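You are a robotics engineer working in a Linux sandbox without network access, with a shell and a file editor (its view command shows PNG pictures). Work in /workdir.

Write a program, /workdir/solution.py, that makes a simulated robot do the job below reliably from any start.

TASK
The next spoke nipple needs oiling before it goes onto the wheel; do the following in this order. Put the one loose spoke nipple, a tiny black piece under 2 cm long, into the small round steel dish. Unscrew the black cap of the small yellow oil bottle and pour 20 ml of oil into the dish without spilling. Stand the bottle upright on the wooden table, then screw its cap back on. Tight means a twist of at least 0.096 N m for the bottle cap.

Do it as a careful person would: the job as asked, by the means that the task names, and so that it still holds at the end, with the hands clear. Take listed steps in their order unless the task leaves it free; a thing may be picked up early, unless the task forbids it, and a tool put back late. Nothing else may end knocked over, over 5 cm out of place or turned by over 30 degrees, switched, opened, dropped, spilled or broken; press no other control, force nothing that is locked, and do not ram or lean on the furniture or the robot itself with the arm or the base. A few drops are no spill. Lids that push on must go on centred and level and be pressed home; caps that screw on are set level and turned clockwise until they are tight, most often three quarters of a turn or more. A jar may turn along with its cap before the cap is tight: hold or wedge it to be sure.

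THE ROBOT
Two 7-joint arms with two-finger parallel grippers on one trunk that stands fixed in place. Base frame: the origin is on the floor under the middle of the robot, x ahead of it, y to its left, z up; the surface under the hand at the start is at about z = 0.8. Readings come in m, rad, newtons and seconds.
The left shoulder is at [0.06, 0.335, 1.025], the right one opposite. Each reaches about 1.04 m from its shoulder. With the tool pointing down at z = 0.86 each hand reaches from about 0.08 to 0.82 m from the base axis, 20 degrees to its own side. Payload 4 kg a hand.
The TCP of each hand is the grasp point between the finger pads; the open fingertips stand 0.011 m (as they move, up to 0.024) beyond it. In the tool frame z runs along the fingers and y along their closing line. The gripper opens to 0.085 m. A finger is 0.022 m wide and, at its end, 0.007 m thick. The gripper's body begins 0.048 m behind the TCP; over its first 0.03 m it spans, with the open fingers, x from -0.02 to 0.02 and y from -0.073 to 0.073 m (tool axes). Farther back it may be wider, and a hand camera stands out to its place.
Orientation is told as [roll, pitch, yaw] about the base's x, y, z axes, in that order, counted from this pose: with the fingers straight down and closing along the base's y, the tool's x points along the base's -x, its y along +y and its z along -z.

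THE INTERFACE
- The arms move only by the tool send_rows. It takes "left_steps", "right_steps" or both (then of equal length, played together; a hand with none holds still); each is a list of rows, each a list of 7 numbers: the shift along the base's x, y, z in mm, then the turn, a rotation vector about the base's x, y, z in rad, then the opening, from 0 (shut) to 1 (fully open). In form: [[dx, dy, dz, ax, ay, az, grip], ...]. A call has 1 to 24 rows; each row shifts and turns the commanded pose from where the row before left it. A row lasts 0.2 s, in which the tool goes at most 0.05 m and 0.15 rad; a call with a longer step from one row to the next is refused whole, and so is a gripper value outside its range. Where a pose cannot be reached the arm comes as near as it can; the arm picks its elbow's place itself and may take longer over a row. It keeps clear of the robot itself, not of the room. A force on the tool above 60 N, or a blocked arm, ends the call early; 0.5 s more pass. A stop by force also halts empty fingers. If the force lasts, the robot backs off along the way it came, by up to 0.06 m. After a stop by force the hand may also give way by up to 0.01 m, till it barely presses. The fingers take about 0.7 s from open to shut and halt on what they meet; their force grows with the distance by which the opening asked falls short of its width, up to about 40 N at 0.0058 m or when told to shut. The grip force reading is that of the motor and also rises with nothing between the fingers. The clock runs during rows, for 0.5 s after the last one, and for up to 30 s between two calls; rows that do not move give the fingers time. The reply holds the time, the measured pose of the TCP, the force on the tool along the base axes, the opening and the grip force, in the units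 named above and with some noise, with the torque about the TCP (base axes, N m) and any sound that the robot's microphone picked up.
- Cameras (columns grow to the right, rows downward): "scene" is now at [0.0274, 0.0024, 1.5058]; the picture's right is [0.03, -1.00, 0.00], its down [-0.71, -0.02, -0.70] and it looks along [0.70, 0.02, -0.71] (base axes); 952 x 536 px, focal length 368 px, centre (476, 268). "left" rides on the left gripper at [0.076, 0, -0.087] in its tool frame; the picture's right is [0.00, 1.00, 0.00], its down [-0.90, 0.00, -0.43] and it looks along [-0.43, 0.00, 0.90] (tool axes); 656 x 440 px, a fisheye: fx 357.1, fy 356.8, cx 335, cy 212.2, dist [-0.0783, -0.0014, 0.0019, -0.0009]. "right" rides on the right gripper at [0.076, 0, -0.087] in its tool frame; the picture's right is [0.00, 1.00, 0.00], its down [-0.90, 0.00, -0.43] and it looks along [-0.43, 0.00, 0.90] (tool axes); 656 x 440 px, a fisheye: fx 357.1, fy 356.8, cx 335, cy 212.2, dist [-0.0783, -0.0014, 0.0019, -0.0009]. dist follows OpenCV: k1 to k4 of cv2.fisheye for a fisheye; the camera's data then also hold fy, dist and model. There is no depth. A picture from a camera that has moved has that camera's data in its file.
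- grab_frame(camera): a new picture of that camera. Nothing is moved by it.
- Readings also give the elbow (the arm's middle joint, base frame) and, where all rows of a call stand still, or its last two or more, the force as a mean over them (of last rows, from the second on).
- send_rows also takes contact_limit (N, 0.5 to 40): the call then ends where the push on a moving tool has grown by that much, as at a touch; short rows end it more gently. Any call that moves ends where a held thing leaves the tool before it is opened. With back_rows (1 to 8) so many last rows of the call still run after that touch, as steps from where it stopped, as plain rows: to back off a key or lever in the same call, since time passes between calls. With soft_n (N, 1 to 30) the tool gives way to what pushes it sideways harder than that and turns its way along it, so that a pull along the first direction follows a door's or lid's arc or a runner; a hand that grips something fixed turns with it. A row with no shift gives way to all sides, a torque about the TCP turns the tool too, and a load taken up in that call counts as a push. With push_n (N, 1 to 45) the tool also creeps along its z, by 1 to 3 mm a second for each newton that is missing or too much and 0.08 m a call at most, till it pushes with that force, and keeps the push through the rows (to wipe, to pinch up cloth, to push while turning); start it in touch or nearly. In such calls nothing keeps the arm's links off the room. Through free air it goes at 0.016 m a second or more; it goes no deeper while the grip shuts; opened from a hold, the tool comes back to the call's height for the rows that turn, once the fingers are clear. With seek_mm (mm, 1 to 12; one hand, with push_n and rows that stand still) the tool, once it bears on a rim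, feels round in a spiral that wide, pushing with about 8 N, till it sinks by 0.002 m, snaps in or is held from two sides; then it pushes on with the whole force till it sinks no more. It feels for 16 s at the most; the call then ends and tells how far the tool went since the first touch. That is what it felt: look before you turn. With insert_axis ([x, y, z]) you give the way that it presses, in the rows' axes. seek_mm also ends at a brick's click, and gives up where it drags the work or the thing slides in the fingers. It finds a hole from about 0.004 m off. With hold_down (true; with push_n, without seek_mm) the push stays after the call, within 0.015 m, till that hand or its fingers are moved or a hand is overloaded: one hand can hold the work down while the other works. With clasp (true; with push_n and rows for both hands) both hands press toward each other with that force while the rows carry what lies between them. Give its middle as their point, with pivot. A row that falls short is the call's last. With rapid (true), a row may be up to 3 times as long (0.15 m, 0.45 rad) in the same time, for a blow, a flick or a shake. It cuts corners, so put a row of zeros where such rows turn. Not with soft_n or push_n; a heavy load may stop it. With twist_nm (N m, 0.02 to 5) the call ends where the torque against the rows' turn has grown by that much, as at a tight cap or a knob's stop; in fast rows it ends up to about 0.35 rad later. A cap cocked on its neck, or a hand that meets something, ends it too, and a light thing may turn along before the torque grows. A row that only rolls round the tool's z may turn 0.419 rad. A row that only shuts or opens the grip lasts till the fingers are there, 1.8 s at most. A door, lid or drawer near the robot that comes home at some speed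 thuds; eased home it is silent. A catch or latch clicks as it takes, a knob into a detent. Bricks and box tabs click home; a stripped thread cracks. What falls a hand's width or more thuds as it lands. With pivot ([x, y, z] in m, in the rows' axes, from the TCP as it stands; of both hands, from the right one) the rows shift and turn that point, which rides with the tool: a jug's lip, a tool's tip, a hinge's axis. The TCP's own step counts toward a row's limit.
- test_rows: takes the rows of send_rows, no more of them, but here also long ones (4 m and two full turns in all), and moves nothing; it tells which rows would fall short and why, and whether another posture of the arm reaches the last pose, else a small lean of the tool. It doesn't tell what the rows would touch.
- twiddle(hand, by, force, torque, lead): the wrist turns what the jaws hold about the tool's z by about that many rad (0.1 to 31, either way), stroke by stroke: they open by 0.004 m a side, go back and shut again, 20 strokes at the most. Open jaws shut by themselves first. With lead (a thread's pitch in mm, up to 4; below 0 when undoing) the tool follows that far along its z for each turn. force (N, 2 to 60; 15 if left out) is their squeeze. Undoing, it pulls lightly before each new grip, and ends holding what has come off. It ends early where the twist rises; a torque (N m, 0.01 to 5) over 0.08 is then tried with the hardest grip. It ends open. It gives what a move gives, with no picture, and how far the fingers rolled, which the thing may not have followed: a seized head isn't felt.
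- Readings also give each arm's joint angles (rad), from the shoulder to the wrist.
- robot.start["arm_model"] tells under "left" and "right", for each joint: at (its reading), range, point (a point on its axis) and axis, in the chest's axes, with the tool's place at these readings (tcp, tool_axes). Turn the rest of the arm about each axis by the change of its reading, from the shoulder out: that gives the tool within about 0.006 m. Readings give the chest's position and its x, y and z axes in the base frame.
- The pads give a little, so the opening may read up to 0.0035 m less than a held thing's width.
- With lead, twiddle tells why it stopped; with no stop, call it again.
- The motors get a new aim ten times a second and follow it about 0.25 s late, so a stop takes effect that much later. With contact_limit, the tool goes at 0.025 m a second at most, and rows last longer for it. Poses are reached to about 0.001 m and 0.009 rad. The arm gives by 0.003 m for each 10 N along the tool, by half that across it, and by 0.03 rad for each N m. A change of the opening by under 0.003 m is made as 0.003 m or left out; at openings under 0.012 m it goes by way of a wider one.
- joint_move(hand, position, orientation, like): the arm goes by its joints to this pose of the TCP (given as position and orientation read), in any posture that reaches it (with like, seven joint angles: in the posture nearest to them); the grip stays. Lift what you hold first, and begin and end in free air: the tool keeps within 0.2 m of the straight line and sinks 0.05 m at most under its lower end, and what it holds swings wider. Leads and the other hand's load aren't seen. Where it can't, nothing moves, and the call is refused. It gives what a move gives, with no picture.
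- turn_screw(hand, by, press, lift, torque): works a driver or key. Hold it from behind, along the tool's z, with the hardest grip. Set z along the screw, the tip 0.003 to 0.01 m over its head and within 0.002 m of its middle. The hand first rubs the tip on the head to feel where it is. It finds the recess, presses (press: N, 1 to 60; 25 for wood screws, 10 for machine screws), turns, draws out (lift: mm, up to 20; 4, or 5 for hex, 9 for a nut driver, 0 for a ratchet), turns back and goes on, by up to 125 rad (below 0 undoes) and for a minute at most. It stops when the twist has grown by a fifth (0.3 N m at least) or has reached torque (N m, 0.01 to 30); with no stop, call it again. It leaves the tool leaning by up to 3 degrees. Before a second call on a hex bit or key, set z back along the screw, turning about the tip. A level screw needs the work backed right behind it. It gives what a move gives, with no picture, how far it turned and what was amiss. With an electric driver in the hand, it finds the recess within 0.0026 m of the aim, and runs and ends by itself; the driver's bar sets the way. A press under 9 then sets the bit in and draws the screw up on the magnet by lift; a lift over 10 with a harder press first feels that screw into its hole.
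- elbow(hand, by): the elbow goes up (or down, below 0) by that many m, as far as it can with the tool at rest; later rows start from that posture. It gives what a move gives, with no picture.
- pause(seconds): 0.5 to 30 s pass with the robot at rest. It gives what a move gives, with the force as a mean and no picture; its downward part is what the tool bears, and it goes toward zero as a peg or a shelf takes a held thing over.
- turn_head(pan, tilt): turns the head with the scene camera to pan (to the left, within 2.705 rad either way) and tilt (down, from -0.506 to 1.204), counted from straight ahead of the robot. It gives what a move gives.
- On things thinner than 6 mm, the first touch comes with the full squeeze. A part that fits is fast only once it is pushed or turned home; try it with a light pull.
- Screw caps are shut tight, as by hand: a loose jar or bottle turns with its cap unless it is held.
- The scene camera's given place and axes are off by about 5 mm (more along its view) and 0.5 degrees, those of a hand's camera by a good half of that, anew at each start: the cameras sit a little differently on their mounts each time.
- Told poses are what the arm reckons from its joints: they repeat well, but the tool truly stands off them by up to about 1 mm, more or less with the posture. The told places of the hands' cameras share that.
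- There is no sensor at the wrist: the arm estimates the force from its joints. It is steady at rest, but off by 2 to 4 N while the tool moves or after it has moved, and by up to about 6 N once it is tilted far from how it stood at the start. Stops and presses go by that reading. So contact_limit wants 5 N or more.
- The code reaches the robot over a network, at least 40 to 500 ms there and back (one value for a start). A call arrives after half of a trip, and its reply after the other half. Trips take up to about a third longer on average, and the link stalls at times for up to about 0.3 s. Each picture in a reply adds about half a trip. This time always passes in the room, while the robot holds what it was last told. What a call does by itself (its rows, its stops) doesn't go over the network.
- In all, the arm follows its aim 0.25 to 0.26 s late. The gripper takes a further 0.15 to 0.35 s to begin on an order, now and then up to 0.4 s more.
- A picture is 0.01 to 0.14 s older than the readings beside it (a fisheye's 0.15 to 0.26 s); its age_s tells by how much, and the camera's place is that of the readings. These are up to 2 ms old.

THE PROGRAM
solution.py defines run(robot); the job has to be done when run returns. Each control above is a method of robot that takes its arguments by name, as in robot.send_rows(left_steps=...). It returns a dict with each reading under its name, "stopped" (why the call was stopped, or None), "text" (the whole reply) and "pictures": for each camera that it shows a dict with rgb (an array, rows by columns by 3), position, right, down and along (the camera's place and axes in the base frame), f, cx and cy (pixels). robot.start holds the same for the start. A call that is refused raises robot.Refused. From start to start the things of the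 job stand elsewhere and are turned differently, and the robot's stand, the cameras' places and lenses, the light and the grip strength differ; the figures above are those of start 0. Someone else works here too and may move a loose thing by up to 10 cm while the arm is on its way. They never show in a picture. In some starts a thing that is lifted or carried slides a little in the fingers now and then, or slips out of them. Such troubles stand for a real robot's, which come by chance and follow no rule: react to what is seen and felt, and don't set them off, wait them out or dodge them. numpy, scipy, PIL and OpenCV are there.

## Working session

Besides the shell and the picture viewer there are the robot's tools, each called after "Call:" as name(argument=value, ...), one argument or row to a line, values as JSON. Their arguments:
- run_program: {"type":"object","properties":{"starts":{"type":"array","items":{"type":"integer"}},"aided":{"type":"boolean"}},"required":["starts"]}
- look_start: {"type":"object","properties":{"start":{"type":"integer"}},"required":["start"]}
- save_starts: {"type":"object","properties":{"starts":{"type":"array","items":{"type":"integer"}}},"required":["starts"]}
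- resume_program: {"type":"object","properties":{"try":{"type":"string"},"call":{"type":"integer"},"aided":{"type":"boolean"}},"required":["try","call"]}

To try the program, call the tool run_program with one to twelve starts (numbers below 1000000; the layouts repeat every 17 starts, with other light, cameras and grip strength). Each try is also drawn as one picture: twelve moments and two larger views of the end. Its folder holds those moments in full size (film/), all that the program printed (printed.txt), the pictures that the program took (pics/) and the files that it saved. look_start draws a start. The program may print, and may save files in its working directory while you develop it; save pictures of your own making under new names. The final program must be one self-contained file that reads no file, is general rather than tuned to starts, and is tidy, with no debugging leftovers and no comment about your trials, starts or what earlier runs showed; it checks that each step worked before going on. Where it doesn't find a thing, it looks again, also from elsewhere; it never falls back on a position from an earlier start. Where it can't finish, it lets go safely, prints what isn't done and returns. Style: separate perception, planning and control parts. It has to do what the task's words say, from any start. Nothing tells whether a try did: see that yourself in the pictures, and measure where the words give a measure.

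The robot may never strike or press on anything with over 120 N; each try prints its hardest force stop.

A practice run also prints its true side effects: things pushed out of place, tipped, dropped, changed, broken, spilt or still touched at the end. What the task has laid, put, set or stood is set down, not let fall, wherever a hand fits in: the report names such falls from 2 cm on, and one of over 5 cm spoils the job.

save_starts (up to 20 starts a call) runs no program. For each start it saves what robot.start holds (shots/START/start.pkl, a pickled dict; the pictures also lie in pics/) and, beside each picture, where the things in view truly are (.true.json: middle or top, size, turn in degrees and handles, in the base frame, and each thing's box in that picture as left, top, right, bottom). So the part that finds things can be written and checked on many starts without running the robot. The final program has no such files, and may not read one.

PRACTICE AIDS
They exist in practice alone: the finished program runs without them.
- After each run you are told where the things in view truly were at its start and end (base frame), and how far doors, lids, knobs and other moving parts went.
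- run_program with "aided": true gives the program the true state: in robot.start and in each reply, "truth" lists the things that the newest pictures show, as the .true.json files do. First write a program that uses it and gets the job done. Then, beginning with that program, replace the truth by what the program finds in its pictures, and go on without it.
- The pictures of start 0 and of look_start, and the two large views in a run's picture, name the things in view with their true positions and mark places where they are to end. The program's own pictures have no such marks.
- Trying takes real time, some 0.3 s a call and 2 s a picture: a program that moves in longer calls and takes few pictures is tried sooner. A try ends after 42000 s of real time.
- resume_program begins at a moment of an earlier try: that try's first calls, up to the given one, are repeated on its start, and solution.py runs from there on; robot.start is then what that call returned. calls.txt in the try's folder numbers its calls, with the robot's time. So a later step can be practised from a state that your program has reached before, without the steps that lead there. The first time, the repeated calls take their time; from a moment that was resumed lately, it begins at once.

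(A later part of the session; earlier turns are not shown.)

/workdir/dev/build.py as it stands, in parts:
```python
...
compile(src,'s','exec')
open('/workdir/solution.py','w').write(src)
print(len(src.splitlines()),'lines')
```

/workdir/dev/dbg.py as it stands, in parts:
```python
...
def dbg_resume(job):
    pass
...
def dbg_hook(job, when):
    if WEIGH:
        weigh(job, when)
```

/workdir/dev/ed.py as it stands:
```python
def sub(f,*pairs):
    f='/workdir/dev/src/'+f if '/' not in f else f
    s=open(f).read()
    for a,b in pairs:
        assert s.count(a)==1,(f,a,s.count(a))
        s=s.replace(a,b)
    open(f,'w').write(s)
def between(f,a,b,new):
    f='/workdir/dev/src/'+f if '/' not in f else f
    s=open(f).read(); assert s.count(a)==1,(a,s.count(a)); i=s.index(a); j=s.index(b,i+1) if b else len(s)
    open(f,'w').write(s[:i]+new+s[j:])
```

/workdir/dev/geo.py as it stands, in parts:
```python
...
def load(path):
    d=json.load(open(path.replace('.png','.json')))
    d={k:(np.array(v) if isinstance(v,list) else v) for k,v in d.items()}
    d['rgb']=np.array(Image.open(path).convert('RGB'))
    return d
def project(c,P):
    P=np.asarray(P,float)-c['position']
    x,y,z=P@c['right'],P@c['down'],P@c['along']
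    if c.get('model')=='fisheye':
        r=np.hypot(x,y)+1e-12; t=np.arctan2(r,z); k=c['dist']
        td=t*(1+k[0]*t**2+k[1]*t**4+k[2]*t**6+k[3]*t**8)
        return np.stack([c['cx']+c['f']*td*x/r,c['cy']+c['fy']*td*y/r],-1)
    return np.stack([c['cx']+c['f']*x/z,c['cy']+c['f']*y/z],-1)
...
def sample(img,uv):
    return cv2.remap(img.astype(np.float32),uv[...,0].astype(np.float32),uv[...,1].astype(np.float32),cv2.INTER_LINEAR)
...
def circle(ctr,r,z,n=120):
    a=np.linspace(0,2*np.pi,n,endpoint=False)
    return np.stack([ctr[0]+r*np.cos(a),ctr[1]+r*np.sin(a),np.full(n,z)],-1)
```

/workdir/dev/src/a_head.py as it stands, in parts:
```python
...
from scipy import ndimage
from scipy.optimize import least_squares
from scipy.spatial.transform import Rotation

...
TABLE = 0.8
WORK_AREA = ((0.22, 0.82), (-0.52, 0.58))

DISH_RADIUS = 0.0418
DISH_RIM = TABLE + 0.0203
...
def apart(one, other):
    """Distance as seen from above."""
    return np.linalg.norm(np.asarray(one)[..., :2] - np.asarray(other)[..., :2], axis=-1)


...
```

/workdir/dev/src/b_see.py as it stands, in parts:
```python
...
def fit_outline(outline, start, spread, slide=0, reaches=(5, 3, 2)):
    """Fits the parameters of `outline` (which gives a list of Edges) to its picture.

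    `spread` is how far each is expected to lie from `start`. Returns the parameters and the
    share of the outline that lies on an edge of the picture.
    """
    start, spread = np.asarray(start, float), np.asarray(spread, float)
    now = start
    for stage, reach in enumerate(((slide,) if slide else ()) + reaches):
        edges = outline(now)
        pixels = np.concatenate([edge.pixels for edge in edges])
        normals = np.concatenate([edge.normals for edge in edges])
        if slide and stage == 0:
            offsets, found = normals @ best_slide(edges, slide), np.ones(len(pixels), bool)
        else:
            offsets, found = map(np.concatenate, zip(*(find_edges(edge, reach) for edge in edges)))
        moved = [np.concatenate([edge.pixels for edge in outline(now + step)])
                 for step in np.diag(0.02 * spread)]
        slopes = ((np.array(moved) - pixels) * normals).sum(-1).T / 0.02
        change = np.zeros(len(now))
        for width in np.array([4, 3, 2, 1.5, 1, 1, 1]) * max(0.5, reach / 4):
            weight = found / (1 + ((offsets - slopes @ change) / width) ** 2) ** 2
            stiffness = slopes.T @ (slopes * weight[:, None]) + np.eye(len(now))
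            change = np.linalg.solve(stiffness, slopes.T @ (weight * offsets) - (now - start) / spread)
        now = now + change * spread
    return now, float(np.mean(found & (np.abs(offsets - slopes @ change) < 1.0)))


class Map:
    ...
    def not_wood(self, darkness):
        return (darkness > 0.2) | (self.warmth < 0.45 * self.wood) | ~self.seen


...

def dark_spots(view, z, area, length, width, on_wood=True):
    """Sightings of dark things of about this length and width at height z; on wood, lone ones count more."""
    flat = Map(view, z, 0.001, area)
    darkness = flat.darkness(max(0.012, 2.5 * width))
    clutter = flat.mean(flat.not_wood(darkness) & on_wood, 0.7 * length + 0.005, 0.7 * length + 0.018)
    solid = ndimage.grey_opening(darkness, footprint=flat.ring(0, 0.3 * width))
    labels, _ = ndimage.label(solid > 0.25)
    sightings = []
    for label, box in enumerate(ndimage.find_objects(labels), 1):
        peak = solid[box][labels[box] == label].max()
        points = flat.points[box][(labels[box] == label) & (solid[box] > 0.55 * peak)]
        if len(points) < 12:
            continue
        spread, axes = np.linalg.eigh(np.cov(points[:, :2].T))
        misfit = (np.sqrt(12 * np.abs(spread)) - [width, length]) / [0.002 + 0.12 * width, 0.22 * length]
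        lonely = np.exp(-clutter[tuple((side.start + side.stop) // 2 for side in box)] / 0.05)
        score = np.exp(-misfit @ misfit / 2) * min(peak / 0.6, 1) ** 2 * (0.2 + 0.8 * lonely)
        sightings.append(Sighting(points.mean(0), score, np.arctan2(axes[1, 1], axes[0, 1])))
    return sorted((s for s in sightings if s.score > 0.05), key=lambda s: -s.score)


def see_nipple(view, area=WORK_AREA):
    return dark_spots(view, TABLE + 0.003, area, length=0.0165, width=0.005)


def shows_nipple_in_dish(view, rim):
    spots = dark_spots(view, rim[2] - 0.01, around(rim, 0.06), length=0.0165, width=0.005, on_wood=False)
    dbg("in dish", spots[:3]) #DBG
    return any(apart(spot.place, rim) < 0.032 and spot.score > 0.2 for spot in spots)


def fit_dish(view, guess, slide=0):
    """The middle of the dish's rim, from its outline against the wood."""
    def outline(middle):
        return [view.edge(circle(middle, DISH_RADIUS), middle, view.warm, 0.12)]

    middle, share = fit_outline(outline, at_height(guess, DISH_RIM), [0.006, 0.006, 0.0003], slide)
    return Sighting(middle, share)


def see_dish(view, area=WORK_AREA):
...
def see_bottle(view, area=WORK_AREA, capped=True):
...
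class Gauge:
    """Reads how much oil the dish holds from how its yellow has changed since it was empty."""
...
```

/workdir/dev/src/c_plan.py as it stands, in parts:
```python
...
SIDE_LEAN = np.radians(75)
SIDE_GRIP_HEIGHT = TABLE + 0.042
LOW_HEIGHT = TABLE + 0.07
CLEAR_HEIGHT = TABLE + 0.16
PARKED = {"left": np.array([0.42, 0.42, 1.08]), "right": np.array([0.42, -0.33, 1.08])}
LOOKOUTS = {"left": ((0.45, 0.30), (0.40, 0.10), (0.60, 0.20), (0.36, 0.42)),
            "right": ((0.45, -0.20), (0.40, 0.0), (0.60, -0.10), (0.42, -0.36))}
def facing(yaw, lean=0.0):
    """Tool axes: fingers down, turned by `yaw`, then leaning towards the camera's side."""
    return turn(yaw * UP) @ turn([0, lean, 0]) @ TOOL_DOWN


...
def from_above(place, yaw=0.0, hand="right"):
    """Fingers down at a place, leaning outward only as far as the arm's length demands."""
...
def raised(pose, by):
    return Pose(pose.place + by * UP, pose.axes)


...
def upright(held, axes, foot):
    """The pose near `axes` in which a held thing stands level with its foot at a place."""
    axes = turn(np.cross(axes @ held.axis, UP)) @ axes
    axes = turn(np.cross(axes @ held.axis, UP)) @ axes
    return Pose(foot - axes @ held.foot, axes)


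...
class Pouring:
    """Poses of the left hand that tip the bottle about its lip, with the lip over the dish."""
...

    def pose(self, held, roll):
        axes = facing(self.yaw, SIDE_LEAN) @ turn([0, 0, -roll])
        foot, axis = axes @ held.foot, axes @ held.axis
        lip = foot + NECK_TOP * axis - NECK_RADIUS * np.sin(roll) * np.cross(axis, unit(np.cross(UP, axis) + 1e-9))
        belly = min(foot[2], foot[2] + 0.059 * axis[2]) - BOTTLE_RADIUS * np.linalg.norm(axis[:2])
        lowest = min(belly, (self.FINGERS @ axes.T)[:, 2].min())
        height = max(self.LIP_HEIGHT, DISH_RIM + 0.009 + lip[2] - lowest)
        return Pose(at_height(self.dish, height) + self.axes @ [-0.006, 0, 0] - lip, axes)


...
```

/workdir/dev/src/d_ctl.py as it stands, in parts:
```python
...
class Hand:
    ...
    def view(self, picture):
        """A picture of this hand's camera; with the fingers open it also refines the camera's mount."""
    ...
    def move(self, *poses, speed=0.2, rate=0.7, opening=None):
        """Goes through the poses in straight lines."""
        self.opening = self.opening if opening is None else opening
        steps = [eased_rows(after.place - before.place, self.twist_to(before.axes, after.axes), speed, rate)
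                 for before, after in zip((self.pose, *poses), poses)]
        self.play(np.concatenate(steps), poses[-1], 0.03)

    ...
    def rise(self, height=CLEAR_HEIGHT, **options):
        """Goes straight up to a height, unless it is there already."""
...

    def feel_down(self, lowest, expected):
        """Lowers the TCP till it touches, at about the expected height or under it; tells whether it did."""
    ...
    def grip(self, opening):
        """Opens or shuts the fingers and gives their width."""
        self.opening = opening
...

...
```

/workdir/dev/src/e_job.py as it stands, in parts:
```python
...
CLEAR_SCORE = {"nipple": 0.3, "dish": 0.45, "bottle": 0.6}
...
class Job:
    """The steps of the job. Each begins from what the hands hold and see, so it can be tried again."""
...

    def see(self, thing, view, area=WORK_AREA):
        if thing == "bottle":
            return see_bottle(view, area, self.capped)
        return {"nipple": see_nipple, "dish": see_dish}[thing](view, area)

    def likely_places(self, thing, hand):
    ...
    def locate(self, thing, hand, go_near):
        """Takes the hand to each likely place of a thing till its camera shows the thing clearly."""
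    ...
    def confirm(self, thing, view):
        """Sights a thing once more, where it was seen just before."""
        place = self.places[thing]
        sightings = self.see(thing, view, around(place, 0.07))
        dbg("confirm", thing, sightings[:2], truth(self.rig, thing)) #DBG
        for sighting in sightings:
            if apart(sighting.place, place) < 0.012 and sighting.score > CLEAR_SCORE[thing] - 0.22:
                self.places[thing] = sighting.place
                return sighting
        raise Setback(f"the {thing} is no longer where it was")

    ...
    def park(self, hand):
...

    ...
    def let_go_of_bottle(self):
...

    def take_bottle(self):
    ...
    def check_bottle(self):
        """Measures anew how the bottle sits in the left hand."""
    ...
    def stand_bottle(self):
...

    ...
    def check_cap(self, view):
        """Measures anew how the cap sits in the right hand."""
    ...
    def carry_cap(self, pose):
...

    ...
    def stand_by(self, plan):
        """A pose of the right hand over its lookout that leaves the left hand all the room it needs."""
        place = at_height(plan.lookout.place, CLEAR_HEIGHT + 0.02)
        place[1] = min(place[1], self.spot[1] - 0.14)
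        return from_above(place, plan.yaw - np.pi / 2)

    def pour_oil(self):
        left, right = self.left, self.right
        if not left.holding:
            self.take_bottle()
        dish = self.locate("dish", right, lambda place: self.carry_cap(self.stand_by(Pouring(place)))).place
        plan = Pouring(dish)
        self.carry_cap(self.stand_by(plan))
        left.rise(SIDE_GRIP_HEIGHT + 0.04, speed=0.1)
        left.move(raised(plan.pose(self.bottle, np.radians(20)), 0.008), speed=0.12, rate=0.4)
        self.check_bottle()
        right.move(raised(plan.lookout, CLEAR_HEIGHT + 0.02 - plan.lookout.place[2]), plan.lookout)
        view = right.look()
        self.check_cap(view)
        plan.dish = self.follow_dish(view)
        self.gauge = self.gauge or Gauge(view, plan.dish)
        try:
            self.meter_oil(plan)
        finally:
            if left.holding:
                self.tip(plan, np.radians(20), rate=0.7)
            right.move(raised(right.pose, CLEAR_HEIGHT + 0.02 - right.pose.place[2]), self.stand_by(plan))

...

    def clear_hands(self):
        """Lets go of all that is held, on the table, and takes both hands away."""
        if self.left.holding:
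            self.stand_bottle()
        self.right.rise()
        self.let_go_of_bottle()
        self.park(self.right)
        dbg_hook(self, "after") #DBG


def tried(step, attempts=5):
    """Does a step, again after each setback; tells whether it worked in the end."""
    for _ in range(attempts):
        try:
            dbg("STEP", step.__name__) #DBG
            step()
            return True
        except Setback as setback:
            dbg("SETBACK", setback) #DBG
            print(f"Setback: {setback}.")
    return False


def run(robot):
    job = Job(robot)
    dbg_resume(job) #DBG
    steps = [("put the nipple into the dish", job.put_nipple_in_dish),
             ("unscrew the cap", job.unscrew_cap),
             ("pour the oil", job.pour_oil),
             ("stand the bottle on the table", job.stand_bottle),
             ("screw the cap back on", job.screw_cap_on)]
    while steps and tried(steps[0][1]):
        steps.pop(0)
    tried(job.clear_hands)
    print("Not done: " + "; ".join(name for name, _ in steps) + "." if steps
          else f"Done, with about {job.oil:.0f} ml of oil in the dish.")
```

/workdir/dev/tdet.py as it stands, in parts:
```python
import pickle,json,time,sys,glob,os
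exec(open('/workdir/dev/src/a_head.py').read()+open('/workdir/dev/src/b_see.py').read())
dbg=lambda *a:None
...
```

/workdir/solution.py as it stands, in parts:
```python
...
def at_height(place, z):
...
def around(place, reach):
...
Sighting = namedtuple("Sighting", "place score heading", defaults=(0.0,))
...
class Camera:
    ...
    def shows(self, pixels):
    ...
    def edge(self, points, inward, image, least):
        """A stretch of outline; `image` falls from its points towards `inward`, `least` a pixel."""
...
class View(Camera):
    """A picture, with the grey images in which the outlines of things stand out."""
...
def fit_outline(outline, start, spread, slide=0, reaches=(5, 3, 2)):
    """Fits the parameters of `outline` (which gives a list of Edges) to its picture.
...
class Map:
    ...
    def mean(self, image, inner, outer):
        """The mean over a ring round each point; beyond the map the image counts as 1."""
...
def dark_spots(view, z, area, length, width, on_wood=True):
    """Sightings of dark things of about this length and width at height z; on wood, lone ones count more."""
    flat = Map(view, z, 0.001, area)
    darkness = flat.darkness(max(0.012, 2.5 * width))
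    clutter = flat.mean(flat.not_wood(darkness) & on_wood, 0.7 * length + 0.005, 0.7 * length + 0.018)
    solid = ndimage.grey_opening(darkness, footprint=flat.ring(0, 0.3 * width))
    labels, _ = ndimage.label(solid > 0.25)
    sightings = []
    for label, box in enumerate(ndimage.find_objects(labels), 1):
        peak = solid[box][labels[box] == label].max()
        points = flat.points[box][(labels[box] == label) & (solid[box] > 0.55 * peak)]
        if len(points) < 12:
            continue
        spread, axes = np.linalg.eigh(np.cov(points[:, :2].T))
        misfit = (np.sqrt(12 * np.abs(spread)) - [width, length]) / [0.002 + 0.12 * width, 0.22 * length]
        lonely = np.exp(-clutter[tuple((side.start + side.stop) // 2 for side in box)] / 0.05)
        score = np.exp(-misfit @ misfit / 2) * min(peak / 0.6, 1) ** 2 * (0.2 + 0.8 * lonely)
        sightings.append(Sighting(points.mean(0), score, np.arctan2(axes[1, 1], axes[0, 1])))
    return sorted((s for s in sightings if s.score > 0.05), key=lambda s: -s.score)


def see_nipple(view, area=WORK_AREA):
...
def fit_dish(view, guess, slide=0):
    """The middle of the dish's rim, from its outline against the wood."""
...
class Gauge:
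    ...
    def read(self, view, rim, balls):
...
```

View /tmp/a.png

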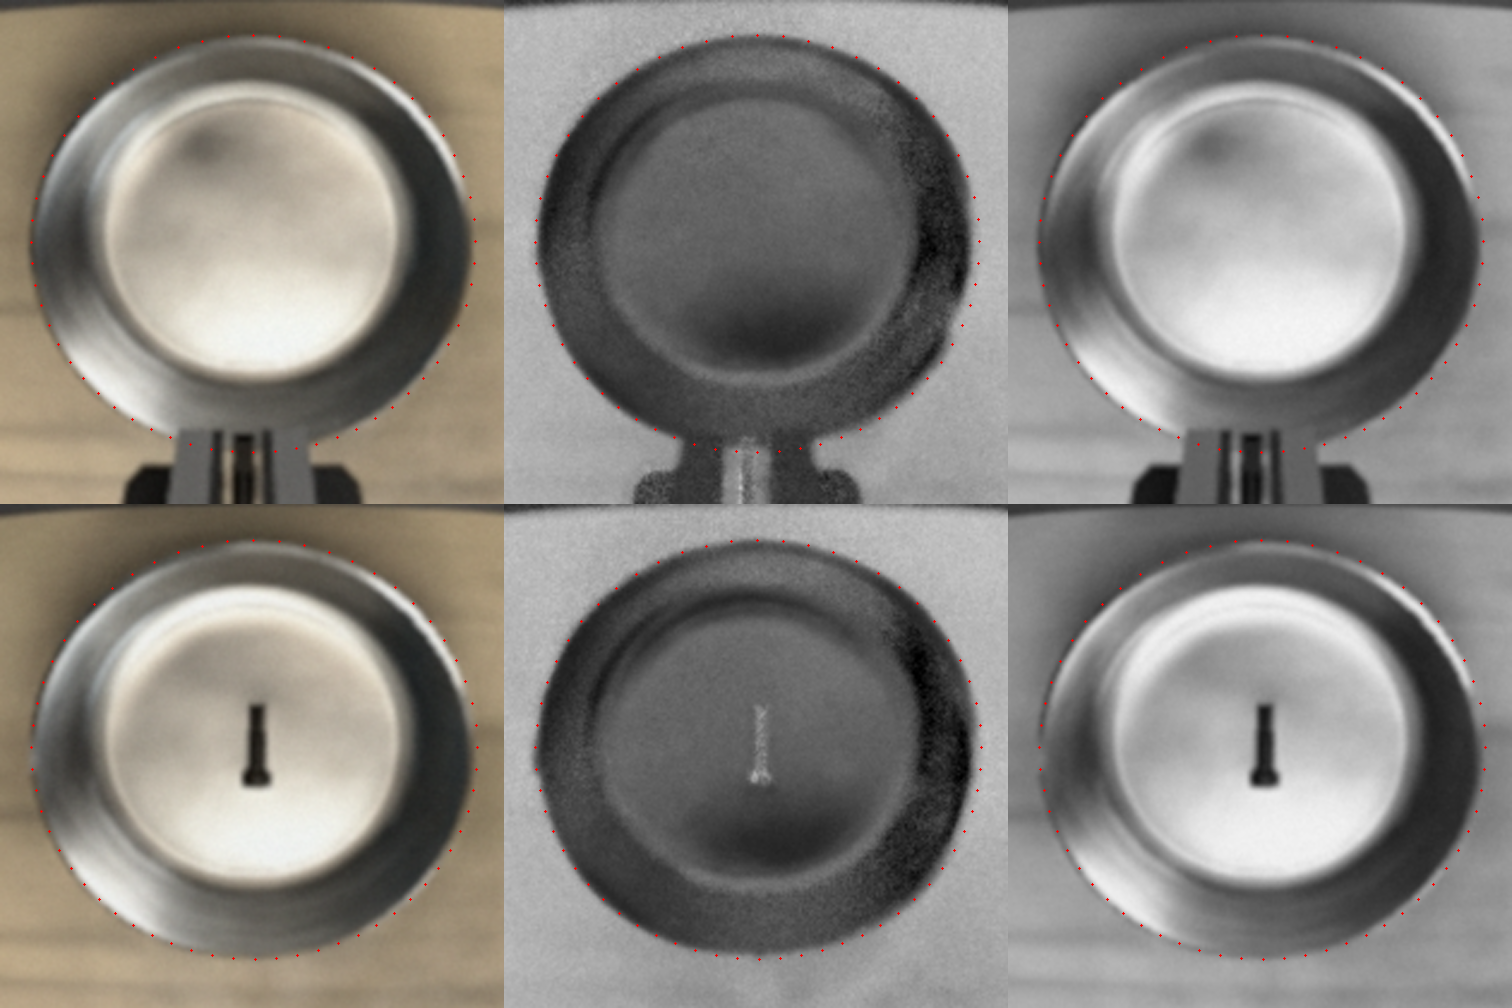

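```bash
cd /workdir/dev; python3 - <<'E'
import json,glob,os
for s in range(0,37,1):
    T={}
    for c in ('left','right','scene'):
        for t in json.load(open(f'/workdir/shots/{s}/pics/000_{c}.true.json'))['things']: T[t['name']]=t
    if s==0: print(T['nipple dish'],T['oil bottle'],T.get('spoke nipple'),T.get('bottle cap'))
    j=json.load(open(f'/workdir/shots/{s}/pics/000_right.json'))
    print(s,T['nipple dish']['size'],T['oil bottle']['size'],T.get('bottle cap',{}).get('size'),j['f'],j['fy'],j['cx'],j['cy'])
E
```

```text
{'name': 'nipple dish', 'centre': [0.655, -0.176, 0.811], 'size': [0.084, 0.082, 0.021], 'yaw': 51.0, 'tilt': 0, 'foot_top_z': [0.8, 0.821], 'box': [535, 274, 569, 301]} {'name': 'oil bottle', 'centre': [0.553, 0.348, 0.846], 'size': [0.038, 0.038, 0.093], 'yaw': -78.0, 'tilt': 0, 'foot_top_z': [0.8, 0.893], 'box': [318, 295, 341, 324]} None {'name': 'bottle cap', 'centre': [0.553, 0.348, 0.888], 'size': [0.018, 0.018, 0.016], 'yaw': -78.0, 'tilt': 0, 'foot_top_z': [0.88, 0.896], 'box': [317, 288, 327, 299]}
0 [0.084, 0.082, 0.021] [0.038, 0.038, 0.093] [0.018, 0.018, 0.016] 357.1 356.8 335.0 212.2
1 [0.084, 0.082, 0.021] [0.038, 0.038, 0.093] [0.018, 0.018, 0.016] 357.1 356.8 335.0 212.2
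2 [0.084, 0.082, 0.021] [0.038, 0.038, 0.093] [0.018, 0.018, 0.016] 357.1 356.8 335.0 212.2
3 [0.084, 0.082, 0.021] [0.038, 0.038, 0.093] [0.018, 0.018, 0.016] 357.1 356.8 335.0 212.2
4 [0.084, 0.082, 0.021] [0.038, 0.038, 0.093] [0.018, 0.018, 0.016] 357.1 356.8 335.0 212.2
5 [0.084, 0.082, 0.021] [0.038, 0.038, 0.093] [0.018, 0.018, 0.016] 357.1 356.8 335.0 212.2
6 [0.084, 0.082, 0.021] [0.038, 0.038, 0.093] [0.018, 0.018, 0.016] 357.1 356.8 335.0 212.2
7 [0.084, 0.082, 0.021] [0.038, 0.038, 0.093] [0.018, 0.018, 0.016] 357.1 356.8 335.0 212.2
8 [0.084, 0.082, 0.021] [0.038, 0.038, 0.093] [0.018, 0.018, 0.016] 357.1 356.8 335.0 212.2
9 [0.084, 0.082, 0.021] [0.038, 0.038, 0.093] [0.018, 0.018, 0.016] 357.1 356.8 335.0 212.2
10 [0.084, 0.082, 0.021] [0.038, 0.038, 0.093] [0.018, 0.018, 0.016] 357.1 356.8 335.0 212.2
11 [0.084, 0.082, 0.021] [0.038, 0.038, 0.093] [0.018, 0.018, 0.016] 357.1 356.8 335.0 212.2
12 [0.084, 0.082, 0.021] [0.038, 0.038, 0.093] [0.018, 0.018, 0.016] 357.1 356.8 335.0 212.2
13 [0.084, 0.082, 0.021] [0.038, 0.038, 0.093] [0.018, 0.018, 0.016] 357.1 356.8 335.0 212.2
14 [0.084, 0.082, 0.021] [0.038, 0.038, 0.093] [0.018, 0.018, 0.016] 357.1 356.8 335.0 212.2
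15 [0.084, 0.082, 0.021] [0.038, 0.038, 0.093] [0.018, 0.018, 0.016] 357.1 356.8 335.0 212.2
16 [0.084, 0.082, 0.021] [0.038, 0.038, 0.093] [0.018, 0.018, 0.016] 357.1 356.8 335.0 212.2
17 [0.084, 0.082, 0.021] [0.038, 0.038, 0.093] [0.018, 0.018, 0.016] 357.1 356.8 335.0 212.2
18 [0.084, 0.082, 0.021] [0.038, 0.038, 0.093] [0.018, 0.018, 0.016] 357.1 356.8 335.0 212.2
19 [0.084, 0.082, 0.021] [0.038, 0.038, 0.093] [0.018, 0.018, 0.016] 357.1 356.8 335.0 212.2
20 [0.084, 0.082, 0.021] [0.038, 0.038, 0.093] [0.018, 0.018, 0.016] 357.1 356.8 335.0 212.2
21 [0.084, 0.082, 0.021] [0.038, 0.038, 0.093] [0.018, 0.018, 0.016] 357.1 356.8 335.0 212.2
22 [0.084, 0.082, 0.021] [0.038, 0.038, 0.093] [0.018, 0.018, 0.016] 357.1 356.8 335.0 212.2
23 [0.084, 0.082, 0.021] [0.038, 0.038, 0.093] [0.018, 0.018, 0.016] 357.1 356.8 335.0 212.2
24 [0.084, 0.082, 0.021] [0.038, 0.038, 0.093] [0.018, 0.018, 0.016] 357.1 356.8 335.0 212.2
25 [0.084, 0.082, 0.021] [0.038, 0.038, 0.093] [0.018, 0.018, 0.016] 357.1 356.8 335.0 212.2
26 [0.084, 0.082, 0.021] [0.038, 0.038, 0.093] [0.018, 0.018, 0.016] 357.1 356.8 335.0 212.2
27 [0.084, 0.082, 0.021] [0.038, 0.038, 0.093] [0.018, 0.018, 0.016] 357.1 356.8 335.0 212.2
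28 [0.084, 0.082, 0.021] [0.038, 0.038, 0.093] [0.018, 0.018, 0.016] 357.1 356.8 335.0 212.2
29 [0.084, 0.082, 0.021] [0.038, 0.038, 0.093] [0.018, 0.018, 0.016] 357.1 356.8 335.0 212.2
30 [0.084, 0.082, 0.021] [0.038, 0.038, 0.093] [0.018, 0.018, 0.016] 357.1 356.8 335.0 212.2
31 [0.084, 0.082, 0.021] [0.038, 0.038, 0.093] [0.018, 0.018, 0.016] 357.1 356.8 335.0 212.2
32 [0.084, 0.082, 0.021] [0.038, 0.038, 0.093] [0.018, 0.018, 0.016] 357.1 356.8 335.0 212.2
33 [0.084, 0.082, 0.021] [0.038, 0.038, 0.093] [0.018, 0.018, 0.016] 357.1 356.8 335.0 212.2
34 [0.084, 0.082, 0.021] [0.038, 0.038, 0.093] [0.018, 0.018, 0.016] 357.1 356.8 335.0 212.2
35 [0.084, 0.082, 0.021] [0.038, 0.038, 0.093] [0.018, 0.018, 0.016] 357.1 356.8 335.0 212.2
36 [0.084, 0.082, 0.021] [0.038, 0.038, 0.093] [0.018, 0.018, 0.016] 357.1 356.8 335.0 212.2
```

```bash
cd /workdir/dev; cat > /tmp/t.py <<'E'
import sys,glob,re,json; sys.path.insert(0,'/workdir/dev'); sys.path.insert(0,'/workdir')
import geo, numpy as np, cv2
import solution as S
for r in sorted(glob.glob('/workdir/runs/01[01]_*')):
    log=open(r+'/log.txt').read()
    m=[l for l in log.split('\n') if 'mount right' in l][-1]
    mount=np.array([float(x) for x in re.search(r'right \[(.*)\]',m).group(1).split()])/1000
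    T=np.array(eval(re.search(r'sight dish.*T (\[[^]]*\])',log).group(1)))
    print(r[-11:],(mount*1000).round(1))
    out=[]
    for p in sorted(glob.glob(r+'/pics/*_right.png'))[:22]:
        pic=geo.load(p)
        for mt in (mount,):
            v=S.View(pic,mt); c=S.at_height(T,S.DISH_RIM); d=np.linalg.norm(v.place-c)
            if d>0.3 or v.shows(v.project(S.circle(c,0.042))).mean()<0.9: continue
            q,sh=S.fit_outline(lambda q:[v.edge(S.circle(S.at_height(q,S.DISH_RIM),q[2]),S.at_height(q,S.DISH_RIM),v.warm,0.12)],[T[0],T[1],0.0413],[0.006,0.006,0.001],6)
            out.append('%s d%.0f r%.1f s%.2f e%.1f,%.1f'%(p[-13:-10],d*1000,q[2]*1000,sh,*((q[:2]-T[:2])*1000)))
    print('   ',' | '.join(out))
E
python3 /tmp/t.py
```

```text
/010_start0 [ 2.  -0.6 -3.5  0.4  1.2  0.2]
    004 d289 r41.3 s0.80 e-3.7,0.1 | 006 d227 r42.0 s0.45 e-2.1,1.1 | 009 d207 r41.1 s0.23 e-3.2,0.6 | 018 d158 r41.5 s0.67 e-1.5,-0.0 | 028 d164 r41.7 s0.81 e-1.3,0.3 | 031 d164 r41.6 s0.80 e-1.4,0.3 | 034 d242 r41.7 s0.82 e-1.8,-0.1 | 036 d242 r41.7 s0.78 e-1.7,0.0
/010_start3 [-2.2  1.4  0.9 -0.3  0.2  1.4]
    018 d152 r41.6 s0.65 e-0.8,0.1 | 020 d152 r41.6 s0.59 e-0.8,-0.3 | 023 d153 r41.5 s0.62 e-1.0,-0.4 | 032 d161 r41.7 s0.72 e0.2,0.1 | 068 d267 r41.3 s0.72 e-2.7,-2.3 | 075 d177 r41.4 s0.53 e-1.7,-1.5 | 077 d178 r41.4 s0.72 e-1.6,-1.3 | 091 d269 r41.3 s0.74 e-1.7,-1.5
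/011_start0 [ 2.  -0.6 -3.5  0.4  1.2  0.2]
    004 d289 r41.1 s0.79 e-4.2,0.0 | 006 d227 r41.2 s0.37 e-2.8,-0.1 | 008 d207 r41.0 s0.08 e-3.4,4.8 | 017 d165 r41.4 s0.62 e-2.0,0.3 | 020 d153 r41.4 s0.68 e-1.6,0.3 | 028 d164 r41.4 s0.73 e-1.4,0.1 | 068 d268 r40.8 s0.72 e-2.0,-1.5 | 075 d176 r41.7 s0.41 e-1.4,-0.5 | 077 d176 r41.2 s0.67 e-1.6,-1.6 | 093 d269 r40.8 s0.71 e-2.0,-1.8
011_start11 [-0.5 -2.  -1.9 -0.4 -1.1 -5.5]
    018 d162 r41.2 s0.68 e-1.0,0.2 | 020 d150 r41.2 s0.66 e-1.2,-0.1 | 029 d163 r41.3 s0.81 e-0.7,-0.0 | 064 d268 r41.4 s0.92 e-0.7,0.1 | 071 d177 r41.3 s0.57 e-0.8,-1.1 | 073 d177 r41.3 s0.76 e-0.8,-1.1 | 089 d269 r41.3 s0.82 e-0.7,-1.2
011_start16 [ 1.3 -2.   3.   1.   1.4  0.6]
    024 d158 r41.4 s0.64 e-1.4,0.8 | 026 d158 r41.6 s0.72 e-1.7,0.9 | 029 d157 r41.7 s0.65 e-1.9,0.7 | 036 d157 r41.6 s0.66 e-2.2,1.7 | 039 d147 r41.0 s0.62 e-2.2,0.2 | 047 d158 r41.5 s0.73 e-2.3,0.8 | 049 d158 r41.5 s0.72 e-2.2,0.8 | 052 d155 r41.4 s0.73 e-2.3,0.8 | 059 d158 r41.7 s0.70 e-1.5,0.9
/011_start4 [ 0.9  1.9  3.7 -0.2  2.4  1.7]
    020 d159 r41.6 s0.68 e-1.0,0.3 | 022 d146 r41.4 s0.61 e-1.7,0.2 | 031 d157 r41.5 s0.72 e-1.1,0.5 | 046 d298 r40.5 s0.36 e-2.2,-1.9 | 063 d173 r41.3 s0.56 e-1.0,-1.5 | 065 d174 r41.6 s0.76 e-1.0,-0.8 | 084 d298 r40.5 s0.18 e-1.4,-1.0
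/011_start6 [ 0.3  2.8 -4.  -0.9  0.4 -0.1]
    017 d166 r41.2 s0.65 e-1.0,0.2 | 019 d154 r41.3 s0.65 e-0.8,0.2 | 028 d166 r41.4 s0.75 e-1.0,-0.3 | 073 d181 r41.6 s0.59 e0.5,-1.2 | 075 d181 r41.4 s0.77 e-0.5,-1.2
/011_start9 [-1.3  1.5  0.6 -0.1 -0.1 -2.9]
    018 d161 r41.4 s0.60 e-1.0,0.1 | 021 d151 r41.5 s0.69 e-0.9,0.0 | 030 d160 r41.6 s0.72 e-0.1,0.2 | 074 d177 r41.9 s0.50 e-0.7,-0.3 | 077 d178 r41.8 s0.74 e-0.3,-0.5
```

```bash
cd /workdir/dev; cat > /tmp/t.py <<'E'
import sys,glob,re,json; sys.path.insert(0,'/workdir/dev'); sys.path.insert(0,'/workdir')
import geo, numpy as np, cv2
import solution as S
np.set_printoptions(precision=1,suppress=True,linewidth=250)
for r,ns in (('010_start0',(28,34)),('011_start11',(29,64,73)),('011_start16',(47,59)),('011_start4',(31,65)),('011_start6',(28,75)),('011_start9',(30,77))):
    s=int(r.split('start')[1]); r='/workdir/runs/'+r
    TT={}
    for c in ('left','right','scene'):
        for t in json.load(open(f'/workdir/shots/{s}/pics/000_{c}.true.json'))['things']: TT[t['name']]=t
    yaw=np.radians(TT['nipple dish']['yaw'])
    log=open(r+'/log.txt').read()
    m=[l for l in log.split('\n') if 'mount right' in l][-1]
    mount=np.array([float(x) for x in re.search(r'right \[(.*)\]',m).group(1).split()])/1000
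    T=np.array(TT['nipple dish']['centre'])
    for n in ns:
        v=S.View(geo.load(r+'/pics/%03d_right.png'%n),mount)
        c=S.fit_dish(v,T,6).place
        a=np.linspace(0,2*np.pi,24,endpoint=False)+yaw
        rr=np.arange(0.038,0.045,0.00005)
        R=[]
        for ai in a:
            aa=ai+np.linspace(-0.08,0.08,9)
            P=c+rr[:,None,None]*np.stack([np.cos(aa),np.sin(aa),0*aa],-1)
            pr=S.sample(v.warm,v.project(P)).mean(1)
            R.append(rr[np.argmax(S.ndimage.gaussian_filter1d(pr,6,order=1))])
        R=np.array(R)*1000
        A=np.stack([np.ones(24),np.cos(a),np.sin(a)],1); w=np.ones(24)
        for _ in range(10):
            k=np.linalg.lstsq(A*w[:,None],R*w,rcond=None)[0]; w=1/(1+((R-A@k)/0.7)**2)
        print(s,n,'yaw %4.0f'%np.degrees(yaw),'%.1f'%k[0],R-A@k)
E
python3 /tmp/t.py
```

```text
0 28 yaw   51 41.7 [ 0.2  0.2 -0.9 -1.7 -0.9 -0.1  0.  -0.1 -0.   0.1  0.1  0.2 -0.1  0.  -0.1 -0.2 -0.2  0.4  0.4  0.  -0.4 -0.8 -1.3  0.4]
0 34 yaw   51 41.6 [ 0.1  0.3 -2.5 -2.3 -0.9 -0.1  0.1 -0.1 -0.1  0.1  0.  -0.   0.   0.1  0.2 -0.2 -0.2  0.5  0.5 -0.  -0.6 -0.6 -1.3  0.6]
11 29 yaw  -33 41.4 [ 0.4  0.4  0.4  0.2 -0.1 -0.3 -0.3 -0.4 -0.5 -0.7  0.5  0.5  0.3  0.1  0.1  0.1  0.1  0.1 -0.6 -0.4 -0.4 -0.4 -0.   0.3]
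11 64 yaw  -33 41.4 [-0.1  0.   0.6  1.3  1.4  0.  -0.  -0.  -0.1  0.  -0.4  1.   0.9  0.1  0.  -0.  -0.1 -0.2  0.   0.3  0.2 -0.1 -0.1 -0.3]
11 73 yaw  -33 41.4 [-0.2  0.3  1.3  1.4 -0.1 -0.3 -0.1  0.1 -0.  -0.1  0.3  2.6  1.5  1.  -0.  -0.1 -0.2 -0.1  0.   0.2  0.2 -0.1  0.  -0.1]
16 47 yaw -156 41.6 [ 0.   0.  -0.1 -0.2  0.1 -0.3  0.1  0.5  0.5  0.1 -0.5 -0.7 -0.5  0.4  0.3 -1.6 -1.8 -1.9 -0.1  0.1  0.2 -0.1  0.1 -0.1]
16 59 yaw -156 41.7 [-0.   0.  -0.  -0.1 -0.2 -0.2  0.2  0.7  0.8  0.4 -0.3 -0.3 -0.5  0.6  0.7 -1.4 -1.3 -0.2 -0.   0.2  0.2 -0.1  0.  -0. ]
4 31 yaw   29 41.5 [ 0.5  0.1 -1.6 -1.7 -1.5 -1.5 -0.1  0.   0.1  0.1  0.1  0.2 -0.7 -0.2 -0.2 -0.1  0.  -0.   0.2  0.4  0.4 -0.2 -0.4 -0.4]
4 65 yaw   29 41.7 [ 0.5 -1.5 -1.6  0.1  0.  -0.3  2.4 -2.5 -1.6  1.8  0.  -0.1 -0.  -0.   0.1  0.2  0.2 -0.1 -0.1 -0.3 -0.7 -0.3  0.2  0.4]
6 28 yaw  -90 41.4 [-0.6 -0.4  0.2  0.6  0.6  0.2  0.4  0.1 -0.3 -0.1 -0.4 -0.5 -0.2 -0.8  0.7  0.6  0.3  0.1  0.   0.1  0.1 -0.7 -0.4 -0.6]
6 75 yaw  -90 41.3 [ 0.1  0.1  0.1 -0.3  0.   0.1  1.   1.7 -0.6 -0.2  1.6  0.9  0.4 -1.2 -1.4 -2.6 -2.5  0.3  0.  -0.1 -0.2 -0.2 -0.   0.3]
9 30 yaw -156 41.7 [ 0.2  0.1 -0.4 -0.3 -0.3 -0.2  0.4  0.8  0.8  0.5  0.1 -0.2 -0.3 -0.3  0.4 -1.3 -1.3 -1.3 -0.   0.2  0.1 -0.   0.   0.1]
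9 77 yaw -156 41.9 [-0.1 -0.1  0.1  0.5  0.5 -0.1  0.  -0.2 -0.4 -0.2  0.4  0.5  0.5 -1.  -1.3 -0.3  0.  -0.1  2.3  0.8 -2.7  0.  -0.  -0.1]
```

```bash
cd /workdir/dev; grep -h "nipple <" ../runs/01[01]*/log.txt | cut -c1-150 | awk '{print}' | sed 's/tilt.*//' | head -40; cat > /tmp/t.py <<'E'
import sys; sys.path.insert(0,'/workdir/dev'); sys.path.insert(0,'/workdir')
import geo, numpy as np, cv2
src=open('/workdir/solution.py').read().replace("        sightings.append(Sighting(points.mean(0), score,","        if score>0.1: print('   ',points.mean(0),'size',np.sqrt(12*np.abs(spread))*1000,'peak %.2f lonely %.2f'%(peak,lonely))\n        sightings.append(Sighting(points.mean(0), score,")
exec(src)
P='/workdir/runs/011_start16/pics/'
mount=np.array([1.3287,-2.0133,2.992,1.0437,1.413,0.5584])/1000
for n in ('004','009','011','013'):
    print(n); see_nipple(View(geo.load(P+n+'_right.png'),mount),around([0.557,-0.221],0.16))
E
python3 /tmp/t.py
```

```text
[  3   8.0] sight nipple <0.5562 -0.1712 0.8030 s0.97> <0.6727 -0.3194 0.8030 s0.06> T [0.557, -0.171, 0.803] 
[  5  11.0] confirm nipple <0.5564 -0.1707 0.8030 s0.77> T [0.557, -0.171, 0.803] 
[  7  13.1] confirm nipple <0.5565 -0.1706 0.8030 s0.20> T [0.557, -0.171, 0.803] 
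[ 27  40.4] sight nipple <0.6560 -0.1767 0.8030 s0.17> <0.7730 -0.3301 0.8030 s0.08> T [0.654, -0.176, 0.81] 
[  3   6.3] sight nipple <0.5072 -0.1713 0.8030 s0.90> <0.6244 -0.0174 0.8030 s0.14> T [0.507, -0.171, 0.803] 
[  5   8.7] confirm nipple <0.5063 -0.1714 0.8030 s0.79> T [0.507, -0.171, 0.803] 
[  7  10.2] confirm nipple <0.5060 -0.1715 0.8030 s0.19> <0.5542 -0.1550 0.8030 s0.05> T [0.507, -0.171, 0.803] 
[  3   6.7] sight nipple <0.5567 -0.1712 0.8030 s0.74> T [0.557, -0.171, 0.803] 
[  5   9.6] confirm nipple <0.5565 -0.1709 0.8030 s0.79> T [0.557, -0.171, 0.803] 
[  7  11.6] confirm nipple <0.5570 -0.1708 0.8030 s0.17> T [0.557, -0.171, 0.803] 
[  3   5.6] sight nipple <0.5081 -0.1714 0.8030 s0.79> <0.6599 -0.0652 0.8030 s0.06> T [0.507, -0.171, 0.803] 
[  5   8.2] confirm nipple <0.5074 -0.1711 0.8030 s0.81> T [0.507, -0.171, 0.803] 
[  7  10.4] confirm nipple <0.5078 -0.1710 0.8030 s0.18> <0.5557 -0.1549 0.8030 s0.17> T [0.507, -0.171, 0.803] 
[  3   6.2] sight nipple <0.5587 -0.2212 0.8030 s0.27> <0.6918 -0.3736 0.8030 s0.18> T [0.557, -0.221, 0.803] 
[  8   8.0] sight nipple <0.5580 -0.2208 0.8030 s0.31> <0.6928 -0.3749 0.8030 s0.15> T [0.557, -0.221, 0.803] 
[ 10   9.8] confirm nipple <0.5567 -0.2200 0.8030 s0.91> T [0.557, -0.221, 0.803] 
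[ 12  11.1] confirm nipple <0.5560 -0.2201 0.8030 s0.14> T [0.557, -0.221, 0.803] 
[  3   6.8] sight nipple <0.5572 -0.1712 0.8030 s0.92> <0.6719 -0.0184 0.8030 s0.19> T [0.557, -0.171, 0.803] 
[  5   8.7] confirm nipple <0.5570 -0.1710 0.8030 s0.79> T [0.557, -0.171, 0.803] 
[  7  10.2] confirm nipple <0.5571 -0.1705 0.8030 s0.20> <0.6097 -0.1555 0.8030 s0.12> T [0.557, -0.171, 0.803] 
[  3   6.8] sight nipple <0.5070 -0.1217 0.8030 s0.93> <0.5973 -0.2316 0.8030 s0.06> T [0.507, -0.121, 0.803] 
[  5   8.8] confirm nipple <0.5072 -0.1209 0.8030 s0.64> T [0.507, -0.121, 0.803] 
[  7  10.3] confirm nipple <0.5070 -0.1209 0.8030 s0.19> <0.5507 -0.1049 0.8030 s0.10> T [0.507, -0.121, 0.803] 
[  3   6.0] sight nipple <0.5579 -0.1712 0.8030 s0.86> <0.6744 -0.0170 0.8030 s0.12> T [0.557, -0.171, 0.803] 
[  5   7.7] confirm nipple <0.5570 -0.1710 0.8030 s0.81> T [0.557, -0.171, 0.803] 
[  7   9.0] confirm nipple <0.5567 -0.1711 0.8030 s0.19> <0.6014 -0.1521 0.8030 s0.06> T [0.557, -0.171, 0.803] 
004
    [ 0.558  -0.2206  0.803 ] size [ 4.2649 11.9409] peak 0.63 lonely 1.00
    [ 0.6899 -0.0662  0.803 ] size [ 5.0186 15.1141] peak 0.55 lonely 0.00
009
    [ 0.5584 -0.2206  0.803 ] size [ 4.2268 10.7546] peak 0.64 lonely 1.00
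    [ 0.6901 -0.0667  0.803 ] size [ 4.7262 17.2763] peak 0.57 lonely 0.00
    [ 0.6936 -0.3756  0.803 ] size [ 5.2848 20.1357] peak 0.65 lonely 0.00
011
    [ 0.5565 -0.2201  0.803 ] size [ 4.0573 16.6783] peak 0.64 lonely 0.96
013
    [ 0.5269 -0.1044  0.803 ] size [ 4.6479 18.155 ] peak 0.29 lonely 0.49
    [ 0.556 -0.22   0.803] size [ 4.424 17.361] peak 0.57 lonely 0.01
    [ 0.692  -0.3025  0.803 ] size [ 6.8003 13.301 ] peak 0.74 lonely 0.00
    [ 0.7105 -0.1817  0.803 ] size [ 6.7002 12.9698] peak 0.82 lonely 0.00
```

```bash
cd /workdir/dev; python3 - <<'E'
from ed import *
sub('a_head.py',("from scipy.optimize import least_squares\n",""),("DISH_RADIUS = 0.0418","DISH_RADIUS = 0.0415"))
sub('b_see.py',("(np.abs(offsets - slopes @ change) < 1.0)))","(np.abs(offsets - slopes @ change) < reach / 2)))"),
("[0.002 + 0.12 * width, 0.22 * length]","[0.002 + 0.12 * width, 0.32 * length]"),
("""    middle, share = fit_outline(outline, at_height(guess, DISH_RIM), [0.006, 0.006, 0.0003], slide)
""","""    guess = at_height(guess, DISH_RIM)
    reach = np.clip(0.002 * view.focal[0] / np.linalg.norm(view.place - guess), 2, 5)
    middle, share = fit_outline(outline, guess, [0.006, 0.006, 0.0003], slide, (reach + 3, reach + 1, reach))
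"""),
("""def see_nipple(view, area=WORK_AREA):
    return dark_spots(view, TABLE + 0.003, area, length=0.0165, width=0.005)
""","""def see_nipple(view, area=WORK_AREA, lone=True):
    return dark_spots(view, TABLE + 0.003, area, length=0.0165, width=0.005, lone=lone)
"""),
("def dark_spots(view, z, area, length, width, on_wood=True):","def dark_spots(view, z, area, length, width, lone):"),
("at height z; on wood, lone ones count more.","at height z; if `lone`, with bare wood round them."),
("flat.not_wood(darkness) & on_wood","flat.not_wood(darkness) & lone"),
("width=0.005, on_wood=False)","width=0.005, lone=False)"))
sub('e_job.py',("""    def see(self, thing, view, area=WORK_AREA):
        if thing == "bottle":
            return see_bottle(view, area, self.capped)
        return {"nipple": see_nipple, "dish": see_dish}[thing](view, area)
""","""    def see(self, thing, view, area=WORK_AREA, lone=True):
        if thing == "bottle":
            return see_bottle(view, area, self.capped)
        if thing == "dish":
            return see_dish(view, area)
        return see_nipple(view, area, lone)
"""),
("self.see(thing, view, around(place, 0.07))","self.see(thing, view, around(place, 0.07), lone=False)"),
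("sighting.score > CLEAR_SCORE[thing] - 0.22","sighting.score > 0.6 * CLEAR_SCORE[thing]"))
between('e_job.py',"    def pour_oil(self):","        try:\n            self.meter_oil","""    def approach_dish(self, dish):
        \"\"\"Brings the upright bottle beside the dish, and the right hand's camera to look into it.\"\"\"
        plan = Pouring(dish)
        self.carry_cap(self.stand_by(plan))
        self.left.rise(SIDE_GRIP_HEIGHT + 0.04, speed=0.1)
        self.left.move(plan.beside(self.bottle), speed=0.12, rate=0.4)
        self.right.move(raised(plan.lookout, STAND_BY_HEIGHT - plan.lookout.place[2]), plan.lookout)

    def pour_oil(self):
        left, right = self.left, self.right
        if not left.holding:
            self.take_bottle()
        plan = Pouring(self.locate("dish", right, self.approach_dish).place)
        if apart(right.pose.place, plan.lookout.place) > 0.01:
            plan = Pouring(self.locate("dish", right, self.approach_dish).place)
        self.check_cap(right.newest_view)
        self.check_bottle()
        self.gauge = self.gauge or Gauge(right.newest_view, plan.dish)
        left.move(plan.pose(self.bottle, np.radians(20)), speed=0.1, rate=0.4)
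""")
sub('e_job.py',("right.move(raised(right.pose, CLEAR_HEIGHT + 0.02 - right.pose.place[2]), self.stand_by(plan))","right.move(raised(right.pose, STAND_BY_HEIGHT - right.pose.place[2]), self.stand_by(plan))"),
("place = at_height(plan.lookout.place, CLEAR_HEIGHT + 0.02)","place = at_height(plan.lookout.place, STAND_BY_HEIGHT)"),
("place[1] = min(place[1], self.spot[1] - 0.14)","place[1] = min(place[1], self.spot[1] - 0.14, self.left.pose.place[1] - 0.10)"))
sub('c_plan.py',("CLEAR_HEIGHT = TABLE + 0.16\n","CLEAR_HEIGHT = TABLE + 0.16\nSTAND_BY_HEIGHT = TABLE + 0.18\n"),
("    def pose(self, held, roll):","""    def beside(self, held):
        \"\"\"The bottle upright, next to the dish and out of the view into it.\"\"\"
        foot = at_height(self.dish, DISH_RIM + 0.02) + self.axes @ [-0.03, 0.05, 0]
        return upright(held, facing(self.yaw, SIDE_LEAN), foot)

    def pose(self, held, roll):"""))
between('e_job.py',"    def clear_hands(self):","def tried(","""    def put_cap_down(self):
        \"\"\"Stands the cap on bare wood.\"\"\"
        hand = self.right
        free = self.free[np.all([apart(self.free, self.places[thing]) > 0.12 for thing in ("dish", "bottle")], 0)]
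        spot = free[np.argmin(apart(free, PARKED["right"]))]
        down = upright(self.cap, from_above(spot).axes, spot)
        self.carry_cap(raised(down, CLEAR_HEIGHT - down.place[2]))
        hand.move(raised(down, 0.012))
        hand.feel_down(down.place[2] - 0.01, down.place[2])
        hand.grip(0.42)
        self.places["cap"] = spot

    def clear_hands(self):
        \"\"\"Lets go of all that is held, on the table, and takes both hands away.\"\"\"
        if self.left.holding:
            self.stand_bottle()
        if self.right.holding and not self.capped:
            self.put_cap_down()
        self.right.grip(0.42)
        self.right.rise()
        self.let_go_of_bottle()
        self.park(self.right)
        dbg_hook(self, "after") #DBG


""")
between('e_job.py',"def run(robot):",None,'''def run(robot):
    job = Job(robot)
    dbg_resume(job) #DBG
    steps = (("put the nipple into the dish", job.put_nipple_in_dish),
             ("unscrew the cap", job.unscrew_cap),
             ("pour the oil", job.pour_oil),
             ("stand the bottle on the table", job.stand_bottle),
             ("screw the cap back on", job.screw_cap_on))
    undone = []
    for name, step in steps:
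        if (undone and job.capped) or not tried(step):
            undone.append(name)
    if not tried(job.clear_hands):
        undone.append("take the hands clear")
    print(f"Not done: {'; '.join(undone)}." if undone else f"Done, with about {job.oil:.0f} ml of oil in the dish.")
''')
E
python3 tdet.py | awk '{c[$NF]++; if ($0 ~ /\*\*/ || NR%6==0 || NR>37) print}' | head -20; cat t4.py | head -30; python3 - <<'E'
import json
for s in (0,2,3,16):
    for c in ('scene','right'):
        for t in json.load(open(f'/workdir/shots/{s}/pics/000_{c}.true.json'))['things']:
            if 'scale' in t['name'] or t['name']=='lacing table': print(s,c,t)
E
```

```text
 5 q 0.90 1.00 | n 81/10 74/11 70/16 OK | d 80/27 70/27 79/ 0 OK | b 100/ 0 77/ 0 73/ 0 OK 1.2s
11 q 0.96 1.00 | n 97/12 74/18 85/31 OK | d 81/21 99/18 82/ 0 OK | b 99/ 0 83/ 0 100/ 0 OK 1.1s
17 q 0.89 0.92 | n 94/ 9 83/17 45/21 OK | d 75/23 82/29 79/23 OK | b 98/ 0 69/ 0 88/ 0 OK 1.2s
23 q 0.82 1.00 | n 38/13 59/20 74/42 OK | d 86/15 93/21 55/34 OK | b 96/ 0 88/ 0 81/ 0 OK 1.1s
29 q 0.96 0.95 | n 22/19 53/13 18/18 OK | d 80/21 86/16 85/ 0 OK | b 97/ 0 79/ 0 90/ 0 OK 1.1s
35 q 0.95 1.00 | n 98/19 88/22 86/43 OK | d 96/20 70/19 92/16 OK | b 94/ 0 84/ 0 95/ 0 OK 1.1s
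n [1.9 3.5 9.1]
d [2.5 4.  7.2]
b [1.9 3.7 8.1]
import pickle,json,time
exec(open('/workdir/solution.py').read())
for s in range(17):
    d=pickle.load(open(f'/workdir/shots/{s}/start.pkl','rb'))
    class R: start=d
    import io,contextlib
    with contextlib.redirect_stdout(io.StringIO()): j=Job(R)
    n,di,b=[j.roughly(k,j.right) for k in ('nipple','dish','bottle')]
    t0=time.time(); sp=work_spot(b,di,j.free,(di,)); t1=time.time()-t0
    P=Pouring(di); h=Held.standing(b,from_the_side(b,1.57))
    print(s,'dish',di[:2].round(2),'bottle',b[:2].round(2),'yaw %.0f %.2f'%(np.degrees(side_yaw(b,di)[0]),side_yaw(b,di)[1]),'spot',sp[:2].round(2),'yaw %.0f %.2f'%(np.degrees(side_yaw(sp,di)[0]),side_yaw(sp,di)[1]),'pour %.0f'%np.degrees(P.yaw),['%.2f'%wrist_reach('left',P.pose(h,np.radians(a))) for a in (20,90)],len(j.free),'%.1f'%t1)
for a in (0,20,50,70,90,110,130,150):
    p=P.pose(h,np.radians(a)); f,ax=h.in_base(p); print(a,p.place-at_height(di,0),'mouth',f+NECK_TOP*ax-at_height(di,0),'tilt %.0f'%np.degrees(np.arccos(ax[2])))
0 scene {'name': 'lacing table', 'top': [0.69, 0.02, 0.8], 'size': [1.22, 0.7], 'yaw': -90.0}
0 right {'name': 'lacing table', 'top': [0.69, 0.02, 0.8], 'size': [1.22, 0.7], 'yaw': -90.0}
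2 scene {'name': 'lacing table', 'top': [0.69, 0.02, 0.8], 'size': [1.22, 0.7], 'yaw': -90.0}
2 right {'name': 'lacing table', 'top': [0.69, 0.02, 0.8], 'size': [1.22, 0.7], 'yaw': -90.0}
3 scene {'name': 'lacing table', 'top': [0.64, 0.02, 0.8], 'size': [1.22, 0.7], 'yaw': -90.0}
3 right {'name': 'lacing table', 'top': [0.64, 0.02, 0.8], 'size': [1.22, 0.7], 'yaw': -90.0}
16 scene {'name': 'lacing table', 'top': [0.69, -0.03, 0.8], 'size': [1.22, 0.7], 'yaw': -90.0}
16 right {'name': 'lacing table', 'top': [0.69, -0.03, 0.8], 'size': [1.22, 0.7], 'yaw': -90.0}
```

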